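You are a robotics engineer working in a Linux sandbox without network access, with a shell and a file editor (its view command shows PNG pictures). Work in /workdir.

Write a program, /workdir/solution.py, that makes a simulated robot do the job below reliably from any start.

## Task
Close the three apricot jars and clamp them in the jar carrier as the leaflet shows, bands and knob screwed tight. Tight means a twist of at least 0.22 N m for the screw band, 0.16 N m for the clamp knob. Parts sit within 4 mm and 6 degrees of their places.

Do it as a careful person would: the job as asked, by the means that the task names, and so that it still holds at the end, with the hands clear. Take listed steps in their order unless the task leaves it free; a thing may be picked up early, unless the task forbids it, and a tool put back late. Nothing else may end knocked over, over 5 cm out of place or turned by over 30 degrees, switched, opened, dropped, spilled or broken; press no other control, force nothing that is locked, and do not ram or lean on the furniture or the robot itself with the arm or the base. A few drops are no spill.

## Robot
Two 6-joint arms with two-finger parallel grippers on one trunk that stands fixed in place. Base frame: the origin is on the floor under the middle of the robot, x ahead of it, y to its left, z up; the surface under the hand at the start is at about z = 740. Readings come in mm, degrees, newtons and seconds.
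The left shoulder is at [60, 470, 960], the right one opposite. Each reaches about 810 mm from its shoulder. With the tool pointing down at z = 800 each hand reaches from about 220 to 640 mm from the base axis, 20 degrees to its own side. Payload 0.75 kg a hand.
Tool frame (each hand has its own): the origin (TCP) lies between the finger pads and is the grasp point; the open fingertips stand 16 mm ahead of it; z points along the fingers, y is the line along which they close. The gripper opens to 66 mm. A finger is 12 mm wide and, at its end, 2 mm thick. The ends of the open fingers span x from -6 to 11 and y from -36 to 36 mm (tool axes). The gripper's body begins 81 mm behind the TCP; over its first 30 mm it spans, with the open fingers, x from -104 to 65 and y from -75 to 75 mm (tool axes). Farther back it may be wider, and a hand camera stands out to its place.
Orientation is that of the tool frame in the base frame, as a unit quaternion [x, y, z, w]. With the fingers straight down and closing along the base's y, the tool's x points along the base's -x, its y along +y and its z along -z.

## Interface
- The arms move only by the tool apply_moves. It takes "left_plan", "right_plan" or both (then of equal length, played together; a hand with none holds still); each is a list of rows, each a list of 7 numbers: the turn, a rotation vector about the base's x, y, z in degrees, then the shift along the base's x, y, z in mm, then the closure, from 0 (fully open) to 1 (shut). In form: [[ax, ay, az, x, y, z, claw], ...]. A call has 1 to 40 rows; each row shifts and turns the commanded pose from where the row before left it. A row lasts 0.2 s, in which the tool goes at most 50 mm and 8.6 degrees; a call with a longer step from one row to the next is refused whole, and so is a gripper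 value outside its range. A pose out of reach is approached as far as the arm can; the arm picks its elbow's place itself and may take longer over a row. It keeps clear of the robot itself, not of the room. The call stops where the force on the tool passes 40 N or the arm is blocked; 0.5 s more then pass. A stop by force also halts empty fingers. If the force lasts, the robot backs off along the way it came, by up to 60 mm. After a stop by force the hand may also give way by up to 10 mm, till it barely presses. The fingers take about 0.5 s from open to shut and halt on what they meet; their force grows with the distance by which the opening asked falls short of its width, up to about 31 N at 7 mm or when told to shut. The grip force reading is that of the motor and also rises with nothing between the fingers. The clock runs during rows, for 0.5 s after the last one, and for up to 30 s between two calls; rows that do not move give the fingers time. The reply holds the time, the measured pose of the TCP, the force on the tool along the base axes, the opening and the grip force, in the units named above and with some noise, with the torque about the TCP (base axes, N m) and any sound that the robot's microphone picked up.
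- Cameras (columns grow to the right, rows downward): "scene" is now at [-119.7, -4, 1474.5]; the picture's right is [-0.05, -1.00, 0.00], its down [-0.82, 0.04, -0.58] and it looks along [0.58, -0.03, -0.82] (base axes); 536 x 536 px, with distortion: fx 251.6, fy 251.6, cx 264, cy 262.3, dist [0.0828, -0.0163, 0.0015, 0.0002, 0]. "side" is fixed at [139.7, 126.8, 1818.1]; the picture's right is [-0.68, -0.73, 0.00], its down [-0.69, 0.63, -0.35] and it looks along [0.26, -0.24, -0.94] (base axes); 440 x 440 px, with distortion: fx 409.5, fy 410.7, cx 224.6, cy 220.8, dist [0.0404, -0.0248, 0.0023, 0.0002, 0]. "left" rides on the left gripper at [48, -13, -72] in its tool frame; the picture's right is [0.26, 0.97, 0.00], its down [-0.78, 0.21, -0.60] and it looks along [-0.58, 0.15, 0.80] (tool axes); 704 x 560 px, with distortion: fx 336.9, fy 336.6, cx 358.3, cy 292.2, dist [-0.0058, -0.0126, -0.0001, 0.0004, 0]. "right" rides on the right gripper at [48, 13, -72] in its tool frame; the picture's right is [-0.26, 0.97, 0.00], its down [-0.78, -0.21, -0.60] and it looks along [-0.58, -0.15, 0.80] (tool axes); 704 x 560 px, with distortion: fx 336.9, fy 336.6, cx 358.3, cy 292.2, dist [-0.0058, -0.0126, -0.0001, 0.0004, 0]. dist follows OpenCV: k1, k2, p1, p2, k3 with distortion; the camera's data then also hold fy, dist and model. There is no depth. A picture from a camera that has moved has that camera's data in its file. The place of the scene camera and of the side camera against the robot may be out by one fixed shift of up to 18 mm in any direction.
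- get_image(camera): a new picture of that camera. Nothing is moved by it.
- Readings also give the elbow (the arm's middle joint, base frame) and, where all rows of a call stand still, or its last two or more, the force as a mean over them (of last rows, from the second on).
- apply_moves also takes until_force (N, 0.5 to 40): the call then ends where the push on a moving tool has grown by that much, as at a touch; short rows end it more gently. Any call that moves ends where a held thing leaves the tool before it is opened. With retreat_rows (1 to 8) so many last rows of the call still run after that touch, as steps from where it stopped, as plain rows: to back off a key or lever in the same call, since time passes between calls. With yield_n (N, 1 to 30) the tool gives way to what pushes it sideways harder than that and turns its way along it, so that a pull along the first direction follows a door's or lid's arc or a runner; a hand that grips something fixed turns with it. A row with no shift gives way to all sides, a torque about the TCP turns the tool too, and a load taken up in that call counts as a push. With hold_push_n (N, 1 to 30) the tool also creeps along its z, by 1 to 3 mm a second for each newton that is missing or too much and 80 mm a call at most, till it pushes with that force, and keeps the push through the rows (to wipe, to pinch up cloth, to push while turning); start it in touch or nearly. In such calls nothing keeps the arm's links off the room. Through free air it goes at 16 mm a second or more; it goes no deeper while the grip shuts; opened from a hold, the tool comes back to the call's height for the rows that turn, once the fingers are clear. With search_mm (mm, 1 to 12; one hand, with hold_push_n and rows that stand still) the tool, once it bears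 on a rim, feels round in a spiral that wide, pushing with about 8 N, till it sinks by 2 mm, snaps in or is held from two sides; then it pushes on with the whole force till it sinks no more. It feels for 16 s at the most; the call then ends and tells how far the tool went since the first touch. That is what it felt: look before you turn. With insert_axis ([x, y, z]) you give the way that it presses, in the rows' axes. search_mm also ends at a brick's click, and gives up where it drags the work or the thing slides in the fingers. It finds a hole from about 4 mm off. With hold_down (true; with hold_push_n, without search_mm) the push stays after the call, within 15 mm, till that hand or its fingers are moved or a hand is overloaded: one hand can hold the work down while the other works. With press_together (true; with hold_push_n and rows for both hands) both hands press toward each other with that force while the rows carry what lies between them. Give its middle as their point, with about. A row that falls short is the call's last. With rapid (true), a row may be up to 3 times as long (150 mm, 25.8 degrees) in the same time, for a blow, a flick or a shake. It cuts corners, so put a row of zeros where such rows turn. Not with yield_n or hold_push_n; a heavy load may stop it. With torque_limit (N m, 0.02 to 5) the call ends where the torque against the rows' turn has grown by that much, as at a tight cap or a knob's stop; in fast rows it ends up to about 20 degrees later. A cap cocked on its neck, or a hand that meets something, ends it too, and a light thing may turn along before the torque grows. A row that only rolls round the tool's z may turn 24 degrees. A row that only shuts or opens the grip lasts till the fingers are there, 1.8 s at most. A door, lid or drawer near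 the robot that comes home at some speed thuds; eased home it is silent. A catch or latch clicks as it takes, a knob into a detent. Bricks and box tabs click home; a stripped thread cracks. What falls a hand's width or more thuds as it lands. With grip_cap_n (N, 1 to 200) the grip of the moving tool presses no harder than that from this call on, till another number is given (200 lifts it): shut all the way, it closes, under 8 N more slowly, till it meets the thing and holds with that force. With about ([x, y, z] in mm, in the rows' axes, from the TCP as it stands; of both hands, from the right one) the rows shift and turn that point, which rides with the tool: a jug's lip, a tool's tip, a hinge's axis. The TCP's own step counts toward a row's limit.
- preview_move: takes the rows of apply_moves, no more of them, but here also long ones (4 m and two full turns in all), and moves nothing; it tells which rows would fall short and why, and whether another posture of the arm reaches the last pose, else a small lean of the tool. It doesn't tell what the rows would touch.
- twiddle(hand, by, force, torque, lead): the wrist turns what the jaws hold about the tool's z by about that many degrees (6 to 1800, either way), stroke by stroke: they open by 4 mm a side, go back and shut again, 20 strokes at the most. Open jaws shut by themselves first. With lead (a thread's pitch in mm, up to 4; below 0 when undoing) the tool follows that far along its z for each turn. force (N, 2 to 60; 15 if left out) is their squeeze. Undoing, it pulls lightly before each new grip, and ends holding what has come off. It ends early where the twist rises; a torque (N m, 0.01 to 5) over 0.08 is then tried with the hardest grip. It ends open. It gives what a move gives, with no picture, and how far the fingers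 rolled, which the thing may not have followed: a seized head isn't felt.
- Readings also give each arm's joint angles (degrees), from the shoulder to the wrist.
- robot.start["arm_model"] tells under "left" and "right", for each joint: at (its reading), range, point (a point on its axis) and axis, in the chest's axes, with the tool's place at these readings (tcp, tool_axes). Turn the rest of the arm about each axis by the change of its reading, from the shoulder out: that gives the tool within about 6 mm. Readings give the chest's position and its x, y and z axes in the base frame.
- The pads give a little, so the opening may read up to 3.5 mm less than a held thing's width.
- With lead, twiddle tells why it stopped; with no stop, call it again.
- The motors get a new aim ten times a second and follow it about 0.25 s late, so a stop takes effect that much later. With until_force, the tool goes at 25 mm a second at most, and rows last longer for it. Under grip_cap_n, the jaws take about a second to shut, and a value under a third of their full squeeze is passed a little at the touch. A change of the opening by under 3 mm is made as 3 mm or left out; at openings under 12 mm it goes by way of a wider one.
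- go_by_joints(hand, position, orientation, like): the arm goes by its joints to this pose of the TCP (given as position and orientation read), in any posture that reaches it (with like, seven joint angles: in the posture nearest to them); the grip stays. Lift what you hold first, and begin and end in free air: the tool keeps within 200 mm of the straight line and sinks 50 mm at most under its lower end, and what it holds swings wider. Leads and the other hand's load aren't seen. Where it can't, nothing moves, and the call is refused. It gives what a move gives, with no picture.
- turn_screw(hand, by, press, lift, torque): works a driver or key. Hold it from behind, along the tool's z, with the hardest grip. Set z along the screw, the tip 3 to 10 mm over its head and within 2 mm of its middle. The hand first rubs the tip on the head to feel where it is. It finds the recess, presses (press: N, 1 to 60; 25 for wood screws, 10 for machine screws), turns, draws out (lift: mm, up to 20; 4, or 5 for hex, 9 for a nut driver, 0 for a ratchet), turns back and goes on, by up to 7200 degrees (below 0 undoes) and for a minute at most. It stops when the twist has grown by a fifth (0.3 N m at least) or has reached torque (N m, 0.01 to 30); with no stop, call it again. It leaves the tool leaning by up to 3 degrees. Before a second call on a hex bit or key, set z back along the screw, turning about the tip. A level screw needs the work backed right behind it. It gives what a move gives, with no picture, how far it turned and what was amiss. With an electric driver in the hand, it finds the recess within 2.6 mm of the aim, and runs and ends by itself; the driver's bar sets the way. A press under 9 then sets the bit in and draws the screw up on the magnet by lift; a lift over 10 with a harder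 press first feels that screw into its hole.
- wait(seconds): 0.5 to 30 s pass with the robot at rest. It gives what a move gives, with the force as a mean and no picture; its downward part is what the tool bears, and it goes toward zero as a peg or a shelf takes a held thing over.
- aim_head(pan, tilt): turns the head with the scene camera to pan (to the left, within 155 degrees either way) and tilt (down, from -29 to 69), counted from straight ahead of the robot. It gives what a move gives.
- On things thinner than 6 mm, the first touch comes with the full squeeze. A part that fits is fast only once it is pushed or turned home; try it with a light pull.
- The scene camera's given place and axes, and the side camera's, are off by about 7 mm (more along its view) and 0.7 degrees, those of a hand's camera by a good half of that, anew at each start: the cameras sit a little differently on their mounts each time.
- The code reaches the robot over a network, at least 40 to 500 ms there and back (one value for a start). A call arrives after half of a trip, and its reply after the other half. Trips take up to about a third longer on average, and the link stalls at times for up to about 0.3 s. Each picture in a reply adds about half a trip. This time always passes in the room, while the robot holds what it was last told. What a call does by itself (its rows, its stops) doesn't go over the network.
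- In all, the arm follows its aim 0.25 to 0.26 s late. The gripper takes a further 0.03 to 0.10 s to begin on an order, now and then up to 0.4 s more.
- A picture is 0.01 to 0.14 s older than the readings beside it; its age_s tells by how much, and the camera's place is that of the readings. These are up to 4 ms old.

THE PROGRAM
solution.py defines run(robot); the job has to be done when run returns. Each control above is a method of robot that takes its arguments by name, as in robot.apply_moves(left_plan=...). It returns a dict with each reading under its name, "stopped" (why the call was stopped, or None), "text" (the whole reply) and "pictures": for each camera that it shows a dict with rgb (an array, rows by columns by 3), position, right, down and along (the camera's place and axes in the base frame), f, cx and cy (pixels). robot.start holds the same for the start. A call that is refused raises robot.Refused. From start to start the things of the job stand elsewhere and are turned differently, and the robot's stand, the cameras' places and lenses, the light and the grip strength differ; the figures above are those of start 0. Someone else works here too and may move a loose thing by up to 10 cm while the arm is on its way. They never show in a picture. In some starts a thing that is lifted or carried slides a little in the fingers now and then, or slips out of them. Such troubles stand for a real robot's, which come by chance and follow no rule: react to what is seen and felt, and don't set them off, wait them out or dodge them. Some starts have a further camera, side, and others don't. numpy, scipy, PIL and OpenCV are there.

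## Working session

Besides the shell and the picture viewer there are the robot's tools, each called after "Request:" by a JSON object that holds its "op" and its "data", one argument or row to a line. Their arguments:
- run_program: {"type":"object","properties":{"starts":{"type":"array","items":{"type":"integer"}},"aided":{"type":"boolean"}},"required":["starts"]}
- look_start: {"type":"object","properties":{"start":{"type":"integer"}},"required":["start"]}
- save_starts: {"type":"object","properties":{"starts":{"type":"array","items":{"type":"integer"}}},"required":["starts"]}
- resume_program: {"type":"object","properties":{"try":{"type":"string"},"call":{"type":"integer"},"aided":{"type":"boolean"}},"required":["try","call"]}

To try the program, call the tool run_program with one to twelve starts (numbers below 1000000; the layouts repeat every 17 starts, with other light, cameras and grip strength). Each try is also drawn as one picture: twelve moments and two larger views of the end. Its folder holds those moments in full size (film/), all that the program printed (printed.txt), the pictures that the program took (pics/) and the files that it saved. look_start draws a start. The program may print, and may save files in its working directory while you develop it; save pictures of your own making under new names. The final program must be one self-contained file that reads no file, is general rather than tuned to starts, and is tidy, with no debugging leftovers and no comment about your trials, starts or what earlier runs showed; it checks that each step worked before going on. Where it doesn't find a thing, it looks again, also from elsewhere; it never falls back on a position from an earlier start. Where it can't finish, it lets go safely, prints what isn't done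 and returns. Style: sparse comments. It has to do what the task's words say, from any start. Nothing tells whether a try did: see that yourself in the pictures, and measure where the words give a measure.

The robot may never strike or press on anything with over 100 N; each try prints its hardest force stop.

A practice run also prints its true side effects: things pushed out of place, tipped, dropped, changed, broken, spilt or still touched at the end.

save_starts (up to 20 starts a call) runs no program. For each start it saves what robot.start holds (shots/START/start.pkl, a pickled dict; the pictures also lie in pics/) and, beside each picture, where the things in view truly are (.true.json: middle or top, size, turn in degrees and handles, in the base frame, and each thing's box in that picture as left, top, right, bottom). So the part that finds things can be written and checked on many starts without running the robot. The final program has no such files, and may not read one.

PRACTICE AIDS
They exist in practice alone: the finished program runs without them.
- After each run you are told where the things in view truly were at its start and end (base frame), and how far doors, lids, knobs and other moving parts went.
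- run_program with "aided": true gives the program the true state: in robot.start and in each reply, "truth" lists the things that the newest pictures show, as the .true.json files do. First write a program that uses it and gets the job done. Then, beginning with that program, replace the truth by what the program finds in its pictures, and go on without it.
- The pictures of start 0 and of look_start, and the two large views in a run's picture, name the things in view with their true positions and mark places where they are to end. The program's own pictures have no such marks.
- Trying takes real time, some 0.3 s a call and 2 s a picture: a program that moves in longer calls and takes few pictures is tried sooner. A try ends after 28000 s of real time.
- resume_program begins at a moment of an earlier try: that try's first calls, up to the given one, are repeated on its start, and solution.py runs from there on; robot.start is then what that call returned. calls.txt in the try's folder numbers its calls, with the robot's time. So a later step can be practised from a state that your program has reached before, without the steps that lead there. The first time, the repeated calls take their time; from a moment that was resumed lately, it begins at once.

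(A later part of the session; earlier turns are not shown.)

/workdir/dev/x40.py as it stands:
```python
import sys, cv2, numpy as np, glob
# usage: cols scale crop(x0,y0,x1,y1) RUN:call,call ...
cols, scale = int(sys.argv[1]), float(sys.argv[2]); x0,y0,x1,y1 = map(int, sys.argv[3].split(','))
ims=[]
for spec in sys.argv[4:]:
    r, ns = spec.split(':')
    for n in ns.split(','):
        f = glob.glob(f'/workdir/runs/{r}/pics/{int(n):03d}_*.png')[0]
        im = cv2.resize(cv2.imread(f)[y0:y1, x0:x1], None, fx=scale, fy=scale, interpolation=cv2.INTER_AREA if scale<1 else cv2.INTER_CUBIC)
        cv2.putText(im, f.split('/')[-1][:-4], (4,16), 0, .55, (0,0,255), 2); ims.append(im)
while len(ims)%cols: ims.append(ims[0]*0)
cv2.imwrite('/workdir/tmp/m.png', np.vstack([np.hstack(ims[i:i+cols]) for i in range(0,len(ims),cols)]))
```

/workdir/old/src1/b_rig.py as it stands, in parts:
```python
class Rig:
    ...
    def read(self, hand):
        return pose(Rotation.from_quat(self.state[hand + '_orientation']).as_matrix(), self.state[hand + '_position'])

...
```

```bash
cd /workdir; cat src/d_sight.py
```

```text
BASE = 172, 838    # the front and the top of the robot's base


def finger(opening, depths):
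    """The corners of a finger's sections at these places along the tool's z."""
    back, front, inner, outer = (np.interp(depths, [-75, -55, -45, -20, 0, 16], sizes) for sizes in (
        [-24, -25, -31, -19, -10, -6], [19, 22, 29, 18, 12, 11], [8, 6, 5, 3, 1, 0], [27, 27, 27, 19, 10, 3]))
    return np.array([np.c_[x, opening / 2 + y, depths] for x in (back, 0 * back, front) for y in (inner, outer)])


@lru_cache(maxsize=1)
def finger_mask(view):
    mask = np.zeros(view.rgb.shape[:2], np.uint8)
    for span in ([16., 0], [0., -20], [-20., -45], [-45., -62]):
        for side in (1, -1):
            corners = apply(view.tool, finger(view.width, np.array(span)).reshape(-1, 3) * [1, side, 1])
            cv2.fillConvexPoly(mask, cv2.convexHull(view.project(corners).round().astype(np.int32)), 1)
    return cv2.dilate(mask, np.ones((3, 3))) > 0


def ramp(values, low, high):
    return np.clip((values - low) / (high - low), 0, 1)


def over_table(places):
    return (places[..., 0] > 200) & (places[..., 0] < 770) & (np.abs(places[..., 1]) < 660)


def table_colour(view, rgb):
    """The colour that the table, the bluest thing there, has or would have at each pixel."""
    small = cv2.resize(rgb, None, fx=1 / 8, fy=1 / 8, interpolation=cv2.INTER_AREA)
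    pixels = np.dstack(np.indices(small.shape[:2])[::-1]) * 8 + 4
    table, blueness = ~finger_mask(view)[4::8, 4::8], np.log(small[..., 2] / small[..., 0])
    for likely in (small[..., 1] > 45, over_table(view.on_plane(pixels, TABLE).reshape(small.shape))):
        if np.sum(table & likely) >= 30:
            table &= likely
    for level in (.85, .5):
        table &= np.abs(blueness - np.quantile(blueness[table], level, method='nearest')) < .11
    layers = np.dstack([small, np.ones_like(blueness)]) * table[..., None]
    sums = cv2.GaussianBlur(layers, (0, 0), 5) + .01 * layers.mean((0, 1))
    return cv2.resize(sums[..., :3] / sums[..., 3:], rgb.shape[1::-1])


@lru_cache(maxsize=1)
def analyse(view):
    """The slopes of brightness and warmth, and how much each pixel looks like each kind of thing."""
    rgb = cv2.GaussianBlur(view.rgb.astype(np.float32), (0, 0), .9) + 4
    table = table_colour(view, rgb)
    layers = np.dstack([rgb.mean(2), rgb[..., 0] - np.median(table[::8, ::8, 0] / table[::8, ::8, 2]) * rgb[..., 2]])
    scale = 8 * (cv2.GaussianBlur(layers[..., 0], (0, 0), 6) + 21)
    relative = np.log(rgb / table)
    light, warmth = relative.mean(2), relative[..., 0] - relative[..., 2]
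    golden = ramp(warmth, .45, .7) * ramp(light, -1.5, -1.1)
    grey = ramp(warmth, .08, .18) * ramp(warmth, .7, .5) * ramp(light, -.9, -.6)
    orange = cv2.dilate(ramp(relative[..., 0] - relative[..., 1], .5, .7), np.ones((7, 7)))
    return {'slopes': np.dstack([cv2.Sobel(layers, -1, 1, 0), cv2.Sobel(layers, -1, 0, 1)]) / scale[..., None],
            'jar': golden, 'fallen jar': golden, 'band': golden, 'star': grey, 'carrier': grey + golden,
            'lid': grey * (1 + ramp(light, -.05, .15)) / 2, 'knob': ramp(light, -.3, -.8) * (1 - golden),
            'flipped lid': orange, 'table': ramp(np.abs(warmth), .2, .1) * ramp(light, -1, -.7)}


# An edge is a row of place, direction, outward direction and cue. A cue holds the weights of brightness and warmth
# inside the edge, and whether their signs count.
ANY, WARM, COOL, DARK, BRIGHT = (1, 1, 0), (0, 1.5, 1), (0, -1.5, 1), (-1, 0, 1), (1, 0, 1)


def edge_rows(places, directions, outward, cue):
    return np.hstack(np.broadcast_arrays(places, directions, outward, cue))


def ring(radius, z, cue, count=48, lobes=0.):
    angles = np.arange(count) * 360. / count
    out, wave = heading(angles), np.radians(8 * angles)[:, None]
    return edge_rows((radius + lobes * np.cos(wave)) * out + z * UP,
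                     (radius * heading(angles + 90) - 8 * lobes * np.sin(wave) * out) * 2 * np.pi / count, out, cue)


def line(start, end, outward, cue, count=8):
    return edge_rows(np.linspace(start, end, count), (end - start) / count, outward, cue)


def contour(eye, radius, low, high, cue, count=48, lobes=0., ends=(1, 1)):
    """The outline of an upright cylinder as it is seen from the eye."""
    parts = [np.zeros((0, 12))]
    for z, cap in np.array([(low, -1), (high, 1)])[np.flatnonzero(ends)]:
        rim = ring(radius, z, cue, count, lobes)
        rim = rim[(rim[:, 6:9] @ eye > radius) != (cap * (eye[2] - z) > 0)]
        parts.append(rim + cap * np.eye(12)[8])
    if flat(eye) > radius and high - low > 11:
        for side in (-1, 1):
            out = heading(bearing(eye) + side * np.degrees(np.arccos(radius / flat(eye))))
            parts.append(line(radius * out + low * UP, radius * out + high * UP, out, cue, int((high - low) / 5) + 2))
    return np.vstack(parts)


def jar_edges(eye):
    syrup = ring(19.2, 80, WARM) if eye[2] > 110 else contour(eye, 19.2, 79, 80, WARM, ends=(0, 1))
    return [syrup, contour(eye, 25.3, 4.5, 66, WARM, ends=(1, 0)),
            contour(eye, 28, 1, 67, ANY, ends=(1, 0)), contour(eye, 22.9, 77.5, 89, ANY, 32, ends=(0, 1))]


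def star_edges(_):
    parts = [ring(11.9, 15.7, ANY, 32), ring(4.68, 15.7, ANY, 24)]
    for angle in (0., 120., 240.):
        out, side = heading(angle), heading(angle + 90)
        root, tip = 16 * out + 3 * UP, 79.5 * out + 3 * UP
        parts += [line(root + 8.75 * way, tip - 3 * out + 8.75 * way, way, ANY) for way in (side, -side)]
        parts.append(line(tip - 5 * side, tip + 5 * side, out, ANY, 3))
    return parts


def carrier_edges(eye):
    plate = contour(eye, 87.8, -.7, 5.5, WARM, 120)
    plate = plate[~is_hidden(eye, plate[:, :3], [Thing('well', pose(place=well)) for well in WELLS])]
    rim, dot = np.vstack([ring(30.8, 23, DARK, 24), ring(32.6, 23, BRIGHT, 24)]), ring(2.15, 8, DARK, 4)
    at_rim = DOTS + (eye - DOTS) * 16 / (eye[2] - 8)
    return [plate, ring(3.4, 131.3, ANY, 12), contour(eye, 3.9, 20, 128, ANY, ends=(0, 0)),
            *(rim + np.r_[place, np.zeros(9)] for place in WELLS),
            *(dot + np.r_[place, np.zeros(9)] for place in DOTS[flat(at_rim - WELLS.repeat(19, 0)) < 27])]


EDGES = {
    'carrier': carrier_edges,
    'jar': jar_edges,
    'lid': lambda eye: [contour(eye, 22.5, 8.5, 12.7, ANY, 64)],
    'flipped lid': lambda eye: [contour(eye, 22.55, 5.5, 6.7, WARM, 64), contour(eye, 18, 6.7, 11, COOL, 64)],
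    'band': lambda eye: [ring(26.9, 20, ANY), ring(17.85, 20, ANY)],
    'star': star_edges,
    'knob': lambda eye: [contour(eye, 16.75, 18.3, 28.2, DARK, 80, .55)],
}
SOLIDS = {'jar': (28, 1, 88), 'lid': (21.5, 1, 12), 'band': (26, 1, 19), 'star': (11, 1, 15), 'knob': (16, 17, 26),
          'well': (33, 5, 24), 'arm': (10, -3, 0)}    # radius, bottom and top of what blocks the sight


def is_hidden(eye, places, things):
    """Which places have one of the things between them and the eye."""
    hidden = np.zeros(len(places), bool)
    for kind, frame in things:
        if kind in SOLIDS:
            radius, low, high = SOLIDS[kind]
            start, ends = apply(np.linalg.inv(frame), eye), apply(np.linalg.inv(frame), places)
            rays = ends - start
            rises = np.where(rays[:, 2] == 0, 1e-9, rays[:, 2])
            first, last = np.sort(([[low], [high]] - start[2]) / rises, 0).clip(0, 1)
            nearest = np.clip(-rays[:, :2] @ start[:2] / (flat(rays) ** 2 + 1e-9), first, last)
            hidden |= (first < last) & (flat(start + nearest[:, None] * rays) < radius)
    return hidden


def in_sight(view, places, blockers):
    pixels = view.project(places).round().astype(int)
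    seen = np.all((pixels > 4) & (pixels < np.array(view.rgb.shape[1::-1]) - 5), 1)
    seen[seen] = ~finger_mask(view)[tuple(pixels[seen].T[::-1])] & ~is_hidden(view.pose[:3, 3], places[seen], blockers)
    return seen


def visible_edges(view, parts, frame, blockers):
    """Places, pixels, outward normals, cues and lengths of the edges in sight; the parts are given in the frame."""
    eye, found = view.pose[:3, 3], []
    things = [Thing(kind, frame @ local) for kind, local in parts]
    for thing in things:
        rows = np.vstack(EDGES[thing.kind](apply(np.linalg.inv(thing.frame), eye)))
        rows[:, :9] = (rows[:, :9].reshape(-1, 3) @ thing.frame[:3, :3].T).reshape(-1, 9)
        rows[:, :3] += thing.frame[:3, 3]
        others = [other for other in things + blockers if other is not thing or thing.kind == 'star']
        found.append(rows[in_sight(view, rows[:, :3], others)])
    places, directions, outward, cues = np.split(np.vstack(found), 4, 1)
    pixels = view.project(places)
    normals = (view.project(places + .01 * directions) - pixels) @ [[0, 1], [-1, 0]]
    normals *= np.sign(np.sum(normals * (view.project(places + outward) - pixels), 1))[:, None]
    lengths = flat(normals) + 1e-9
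    return places, pixels, normals / lengths[:, None], cues, lengths


def edge_strength(slopes, pixels, normals, cues):
    """How well the picture shows each edge at each of its pixels."""
    found = cv2.remap(slopes, pixels.astype(np.float32), None, cv2.INTER_LINEAR)
    x, y = normals.T[..., None, None]
    across, along = (np.where(cues[:, 2:], np.sum(part * cues[:, None, :2], -1), flat(part))
                     for part in (-found[..., :2] * x - found[..., 2:] * y, found[..., :2] * y - found[..., 2:] * x))
    return np.maximum(across - .5 * np.abs(along), 0)


class EdgeFit:
    """Matches the edges of some parts to a view; a change is a shift and a turn of their guessed frame."""

    def __init__(self, view, parts, guess, spread, blockers):
        self.view, self.parts, self.guess, self.blockers = view, parts, guess, list(blockers)
        self.slopes = analyse(view)['slopes']
        self.spread = np.array(spread, float)[[0, 0, 1, 2, 2, 3]] + 1e-3
        self.pivot = apply(guess @ parts[0].frame, UP * SHAPES[parts[0].kind].height * .7)

    def frame(self, change):
        return pose(turn(change[3:]), self.pivot + change[:3]) @ shifted(self.guess, -self.pivot)

    def sample(self, change):
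        places, pixels, normals, cues, lengths = visible_edges(self.view, self.parts, self.frame(change), self.blockers)
        if len(pixels) < 15:
            raise LookupError
        steps = [*np.eye(3), *(np.cross(np.radians(axis), places - self.pivot - change[:3]) for axis in np.eye(3))]
        motion = np.stack([self.view.project(places + step) - pixels for step in steps], -1)
        return pixels, normals, cues, lengths / lengths.sum(), motion

    def search(self):
        """The best change on a coarse grid."""
        pixels, normals, cues, weights, motion = self.sample(np.zeros(6))
        blurred = cv2.GaussianBlur(self.slopes, (0, 0), 1.6)
        pace = 2.1 / np.maximum(np.sqrt(np.mean(np.einsum('ni,nij->nj', normals, motion) ** 2, 0)), 1e-3)
        counts = (3 * self.spread / pace).astype(int) * [1, 1, 1, 0, 0, 1]
        grid = np.stack(np.meshgrid(*[np.arange(-n, n + 1) * step for n, step in zip(counts, pace)]), -1).reshape(-1, 6)
        grid, scores = grid[np.linalg.norm(grid / self.spread, axis=1) < 3.2], []
        for part in np.array_split(grid, len(grid) * len(pixels) // 100000 + 1):
            strength = edge_strength(blurred, pixels[:, None] + part @ motion.transpose(0, 2, 1), normals, cues)
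            scores.append(weights @ (strength / (strength + .015)) - .006 * np.sum((part / self.spread) ** 2, 1))
        return grid[np.argmax(np.concatenate(scores))]

    def refine(self, change, reaches):
        """Draws the edges to the nearest ones in the picture; gives a score, the share that is seen and the frame."""
        for reach in reaches:
            pixels, normals, cues, weights, motion = self.sample(change)
            offsets, motion = np.linspace(-reach, reach, 33), np.einsum('ni,nij->nj', normals, motion)
            strength = edge_strength(self.slopes, pixels[:, None] + offsets[:, None] * normals[:, None], normals, cues)
            peaks = strength * (strength >= ndimage.maximum_filter1d(strength, 3, 1))
            peaks[:, [0, -1]] = 0
            best = np.argmax(peaks / (peaks + .02) * np.exp(-.5 * (offsets / reach) ** 2), 1)
            peaks, misses = peaks[np.arange(len(best)), best], offsets[best]
            for _ in range(4):
                trust = weights * len(weights) / 2 * peaks / (peaks + .02) / (1 + (3 * misses / reach) ** 2)
                step = np.linalg.solve(motion.T * trust @ motion + np.diag(self.spread ** -2),
                                       motion.T * trust @ offsets[best] - change / self.spread ** 2)
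                misses = offsets[best] - motion @ step
            change = change + step
        score = weights @ (peaks / (peaks + .01) * np.exp(-.5 * misses ** 2))
        support = weights @ ((peaks > .0086) & (np.abs(misses) < 1.3))
        return score - .004 * np.sum((change / self.spread) ** 2), support, self.frame(change)


def fit_edges(view, parts, guess, spread, blockers=()):
    """The frame near the guess whose edges match the picture, and the share of them that is seen."""
    fit = EdgeFit(view, parts, guess, spread, blockers)
    sight = np.r_[fit.pivot - view.pose[:3, 3], 0, 0, 0]
    try:
        change = fit.search()
        results = [fit.refine(change, (8, 6, 4, 3, 2, 2))]
        if spread[1] > 2:    # edges that run side by side also match at wrong distances
            starts = [np.zeros(6), *(change + sight / np.linalg.norm(sight) * step for step in (-8, -4, 0, 4))]
            results += [fit.refine(start, (4, 3, 3, 2, 2)) for start in starts]
    except LookupError:
        return guess, 0.
    _, support, frame = max(results, key=lambda result: result[0])
    return frame, support


def circles(*sizes):
    return np.vstack([radius * heading(np.arange(0., 360, 20)) + z * UP for radius, z in sizes])


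LYING = pose(turn([0, 90, 0]), [-48, 0, 28])    # a fallen jar, in the frame under its middle


def model(kind):
    return [Thing('jar', LYING) if kind == 'fallen jar' else Thing(kind, np.eye(4))]


# Points of a thing that show its colour, points around it that show the table, the share of its edges that has to be
# seen from far and from near, and the turns in which it is sought.
Looks = namedtuple('Looks', 'own around far near yaws')
LOOKS = {
    'jar': Looks(circles((18, 12), (12, 40), (17, 70)), circles((40, 10), (38, 70)), .4, .45, [0]),
    'fallen jar': Looks(box((-35, 19), (-18, 18), (28, 28), step=9), circles((40, 28)) * [1.5, 1, 1],
                        .5, .58, range(0, 360, 15)),
    'lid': Looks(circles((9, 13), (18, 13)), circles((32, 6)), .65, .55, [0]),
    'flipped lid': Looks(circles((20.3, 6.7)), circles((32, 6)), .55, .6, [0]),
    'band': Looks(circles((22.4, 20)), circles((38, 10)), .8, .7, [0]),
    'knob': Looks(circles((7, 28), (13, 25)), circles((27, 18)), .5, .45, [0]),
    'star': Looks(np.vstack([reach * WELLS + 3 * UP for reach in np.linspace(.35, 1.4, 8)]),
                  np.vstack([reach * WELLS @ turn(UP * side) for reach in (.7, 1.3) for side in (-60, -30, 30)]),
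                  .7, .6, range(0, 120, 10)),
}
GRID = np.dstack(np.broadcast_arrays(*np.ogrid[140:840:3., -740:740:3.], TABLE))


def share(view, layer, places, blockers=()):
    """How much the places in sight look like the layer."""
    pixels = view.project(places[in_sight(view, places, blockers)]).round().astype(int)
    return analyse(view)[layer][tuple(pixels.T[::-1])].sum() / max(len(pixels), .25 * len(places))


def fit_thing(view, kind, guess, spread, blockers=()):
    """A spread tells how far the guess may be off: sideways and up in mm, and its tilt in degrees."""
    return fit_edges(view, model(kind), guess, (*spread, 12 if kind == 'knob' else 4), blockers)


def both_ways(kind, frame):
    return [frame, frame @ upright([-8, 0, 0], 180)] if kind == 'fallen jar' else [frame]


def measure(view, kind, guess, spread):
    """The frame of a thing that is near the guess, or None."""
    frame, support = max((fit_thing(view, kind, way, spread) for way in both_ways(kind, guess)), key=lambda fit: fit[1])
    own, seal = (share(view, layer, apply(frame, LOOKS[layer].own)) for layer in (kind, 'flipped lid'))
    coloured = kind == 'band' or own > .2 and (kind != 'lid' or seal < .75)    # a band may glare white
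    return frame if coloured and support > LOOKS[kind].near else None


def measure_load(view, load):
    """The load with the grip that the view shows, in which it may have slid down; None if it is not seen."""
    fits = []
    for drop in np.arange(0, SHAPES[load.kind].height / 2.5, 6):
        fits.append(fit_thing(view, load.kind, shifted(view.tool @ load.frame, -UP * drop), (3, 3, 3)))
        if fits[-1][1] > .75:
            break
    frame, support = max(fits, key=lambda fit: fit[1])
    return Thing(load.kind, np.linalg.inv(view.tool) @ frame) if support > LOOKS[load.kind].near else None


def top_view(view, layer, z, unseen):
    pixels = view.project(GRID + z * UP).astype(np.float32)
    layer = np.where(finger_mask(view), np.float32(unseen), layer)
    return cv2.remap(layer, pixels, None, cv2.INTER_LINEAR, borderValue=unseen)


def match_points(view, layer, points, yaws, unseen):
    """For each turn and each place of the grid, how much these points around it look like the layer."""
    scores = np.zeros((len(yaws), *GRID.shape[:2]), np.float32)
    for z in np.unique(points[:, 2]):
        plane = top_view(view, analyse(view)[layer], z, unseen)
        for score, yaw in zip(scores, yaws):
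            kernel, cells = np.zeros((61, 61), np.float32), points[points[:, 2] == z] @ turn(-UP * yaw) / 3 + 30.5
            np.add.at(kernel, tuple(cells.astype(int).T[:2]), 1 / len(points))
            score += cv2.filter2D(plane, -1, kernel)
    return scores


def candidates(view, kind):
    own, around, *_, yaws = LOOKS[kind]
    scores = match_points(view, kind, own, yaws, .2) ** 2 * match_points(view, 'table', around, yaws, .6)
    near = flat(GRID - view.pose[:3, 3]) < 1.3 * (view.pose[2, 3] - TABLE)
    best = cv2.GaussianBlur(scores.max(0), (0, 0), 1.2) * over_table(GRID) * near
    for row, column in np.argwhere((best > .35) & (best == ndimage.maximum_filter(best, 17))):
        yield from both_ways(kind, upright(GRID[row, column], yaws[scores[:, row, column].argmax()]))


def overlap(thing, other):
    """Whether two finds cannot both be there."""
    cores = [apply(frame, box((-20, 16), (0, 0), (0, 0)) if kind == 'fallen jar' else [0 * UP])
             for kind, frame in (thing, other)]
    reach = sum({'star': 14, 'fallen jar': 25}.get(kind, .9 * SHAPES[kind].radius) for kind, _ in (thing, other))
    return flat(cores[0][:, None] - cores[1]).min() < (80 if thing.kind == other.kind == 'star' else reach)


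def is_same(thing, other):
    aligned = thing.kind != 'fallen jar' or thing.frame[:3, 0] @ other.frame[:3, 0] > .9
    return thing.kind == other.kind and gap(thing.frame, other.frame) < 18 and aligned


def finds_in(view, known):
    for kind, looks in LOOKS.items():
        for guess in candidates(view, kind):
            frame, match = fit_thing(view, kind, guess, (3, 1, 0), known)
            own, itself = apply(frame, looks.own), [Thing(part, frame @ local) for part, local in model(kind)]
            match *= share(view, kind, own, known) * in_sight(view, own, known).mean()
            apart = share(view, 'table', apply(frame, looks.around), itself)
            thing = Thing(kind, on_table(frame))
            if match > looks.far and apart > .62 and not any(overlap(thing, other) for other in known):
                yield match, thing


def spot(views, known):
    """The things on the table that the views show beside the known ones, the surest first."""
    def votes(find):
        match, thing = find
        return sum(max([0, *(vote for vote, other in seen if is_same(thing, other))]) for seen in finds), match

    finds, things = [list(finds_in(view, known)) for view in views], []
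    for _, thing in sorted(sum(finds, []), key=votes, reverse=True):
        if not any(overlap(thing, other) for other in things):
            things.append(thing)
    return things


def seat_of(kind, well):
    """A part's place in the carrier's frame."""
    return pose(place=UP * SEAT[kind] + (0 if well is None else WELLS[well]))


def measure_carrier(view, guess, fitted, load=None):
    blockers = [Thing(kind, guess @ seat_of(kind, well)) for kind, well in fitted]
    blockers += [Thing(load.kind, view.tool @ load.frame)] if load else []
    blockers += [Thing('arm', frame @ pose(place=place))
                 for kind, frame in blockers if kind == 'star' for place in LOOKS[kind].own]
    fits = []
    for yaw in (0, 10, -10, 20, -20):
        fits.append(fit_edges(view, model('carrier'), guess @ upright(0 * UP, yaw), (4, 1.5, .4, 2), blockers))
        if fits[-1][1] > .7:
            break
    frame, support = max(fits, key=lambda fit: fit[1])
    return frame if support > .48 else None


def find_carrier(views, fitted, yaw):
    """The widest thing on the table, turned so that its wells and what stands in them match."""
    sums = sum(np.array([top_view(view, layer, 6, 0) for layer in (analyse(view)['carrier'], np.float32(1))])
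               / np.linalg.norm(GRID - view.pose[:3, 3], axis=2) ** 4 for view in views)
    disc = cv2.getStructuringElement(cv2.MORPH_ELLIPSE, (59, 59))
    cover = cv2.filter2D((sums[0] / (sums[1] + 1e-13) - .4) * over_table(GRID), -1, disc / disc.sum())
    if cover.max() < .1:
        raise Trouble('the carrier was not found')
    middle = GRID.reshape(-1, 3)[cover.argmax()]
    view = max(views, key=lambda view: in_sight(view, middle + DOTS, []).mean() - flat(middle - view.pose[:3, 3]) / 1e3)
    parts = model('carrier') + [Thing(kind, seat_of(kind, well)) for kind, well in fitted]
    fits = [fit_edges(view, parts, upright(middle, yaw + more), (4, 2, 0, 2)) for more in range(-60, 60, 10)]
    return max(fits, key=lambda fit: fit[1])[0]
```

```bash
cd /workdir; python dev/x40.py 3 0.62 0,0,704,560 075_start161:503,506,509,511,517,538,559,579,581
```

```text
(no output)
```

View /workdir/tmp/m.png

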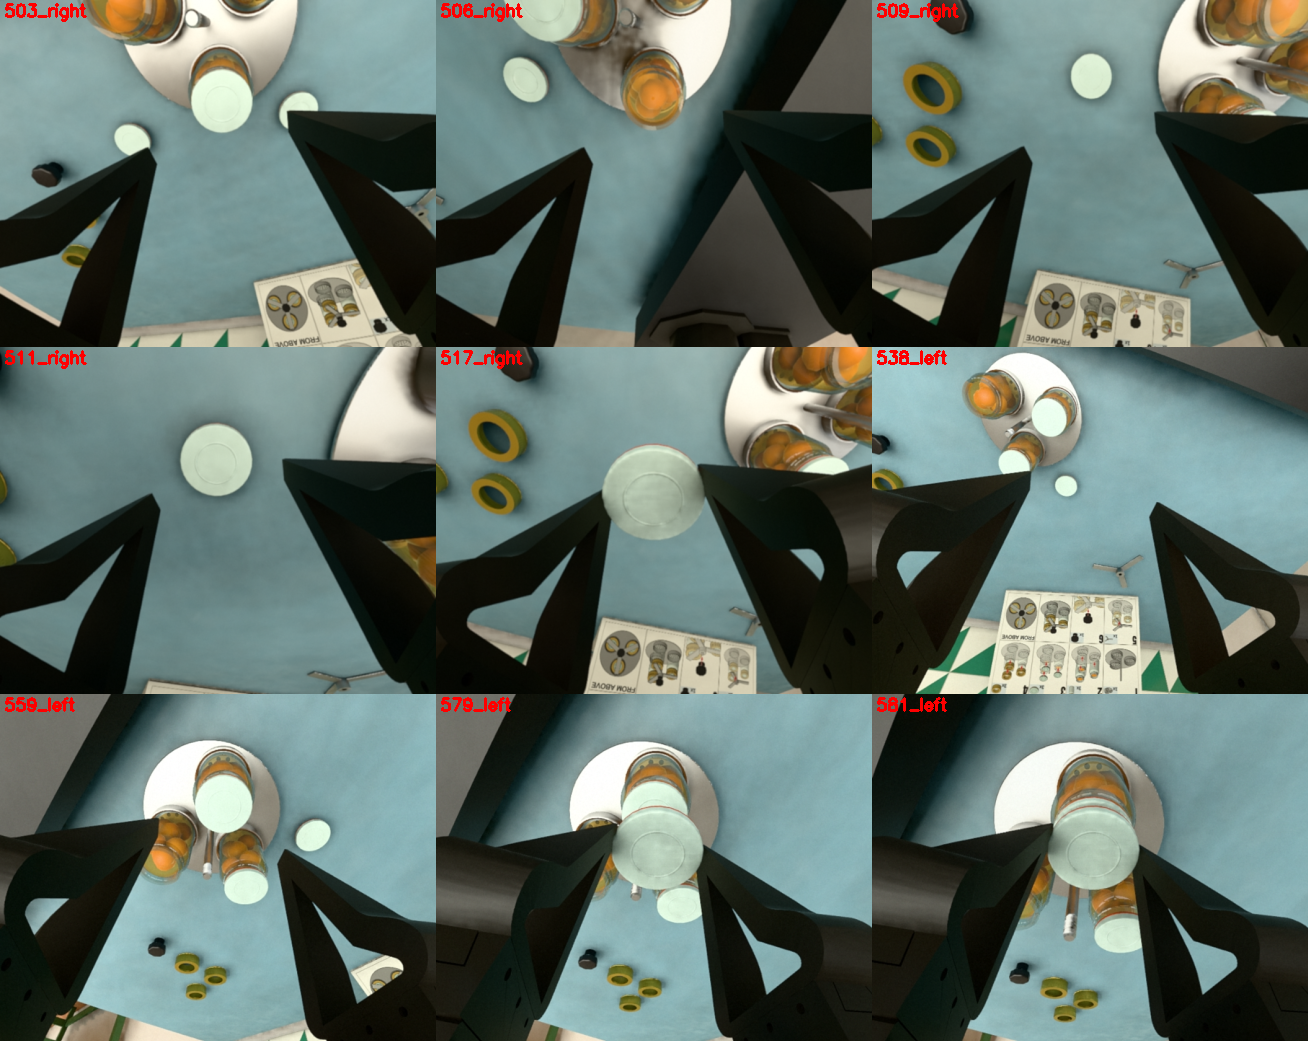

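```bash
cd /workdir; for d in runs/075_start*; do cmp -s solution.py $d/solution.py && echo -n "same " || echo -n "DIFFERENT "; echo "$d: $(tail -1 $d/printed.txt | cut -c1-50) | slips: $(grep -c 'left the tool' $d/printed.txt)"; done; python -c "import ast;ast.parse(open('solution.py').read())"; grep -n -E "open\(|truth|imwrite|pickle|\.load\(" solution.py
```

```text
same runs/075_start150: The jars are closed and clamped. | slips: 0
same runs/075_start151: The jars are closed and clamped. | slips: 0
same runs/075_start152: The jars are closed and clamped. | slips: 0
same runs/075_start153: The jars are closed and clamped. | slips: 1
same runs/075_start154: The jars are closed and clamped. | slips: 1
same runs/075_start155: The jars are closed and clamped. | slips: 0
same runs/075_start156: The jars are closed and clamped. | slips: 0
same runs/075_start157: The jars are closed and clamped. | slips: 1
same runs/075_start158: The jars are closed and clamped. | slips: 0
same runs/075_start159: The jars are closed and clamped. | slips: 0
same runs/075_start160: The jars are closed and clamped. | slips: 1
same runs/075_start161: Not done: setting on lid 2, setting on lid 3, sett | slips: 1
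```

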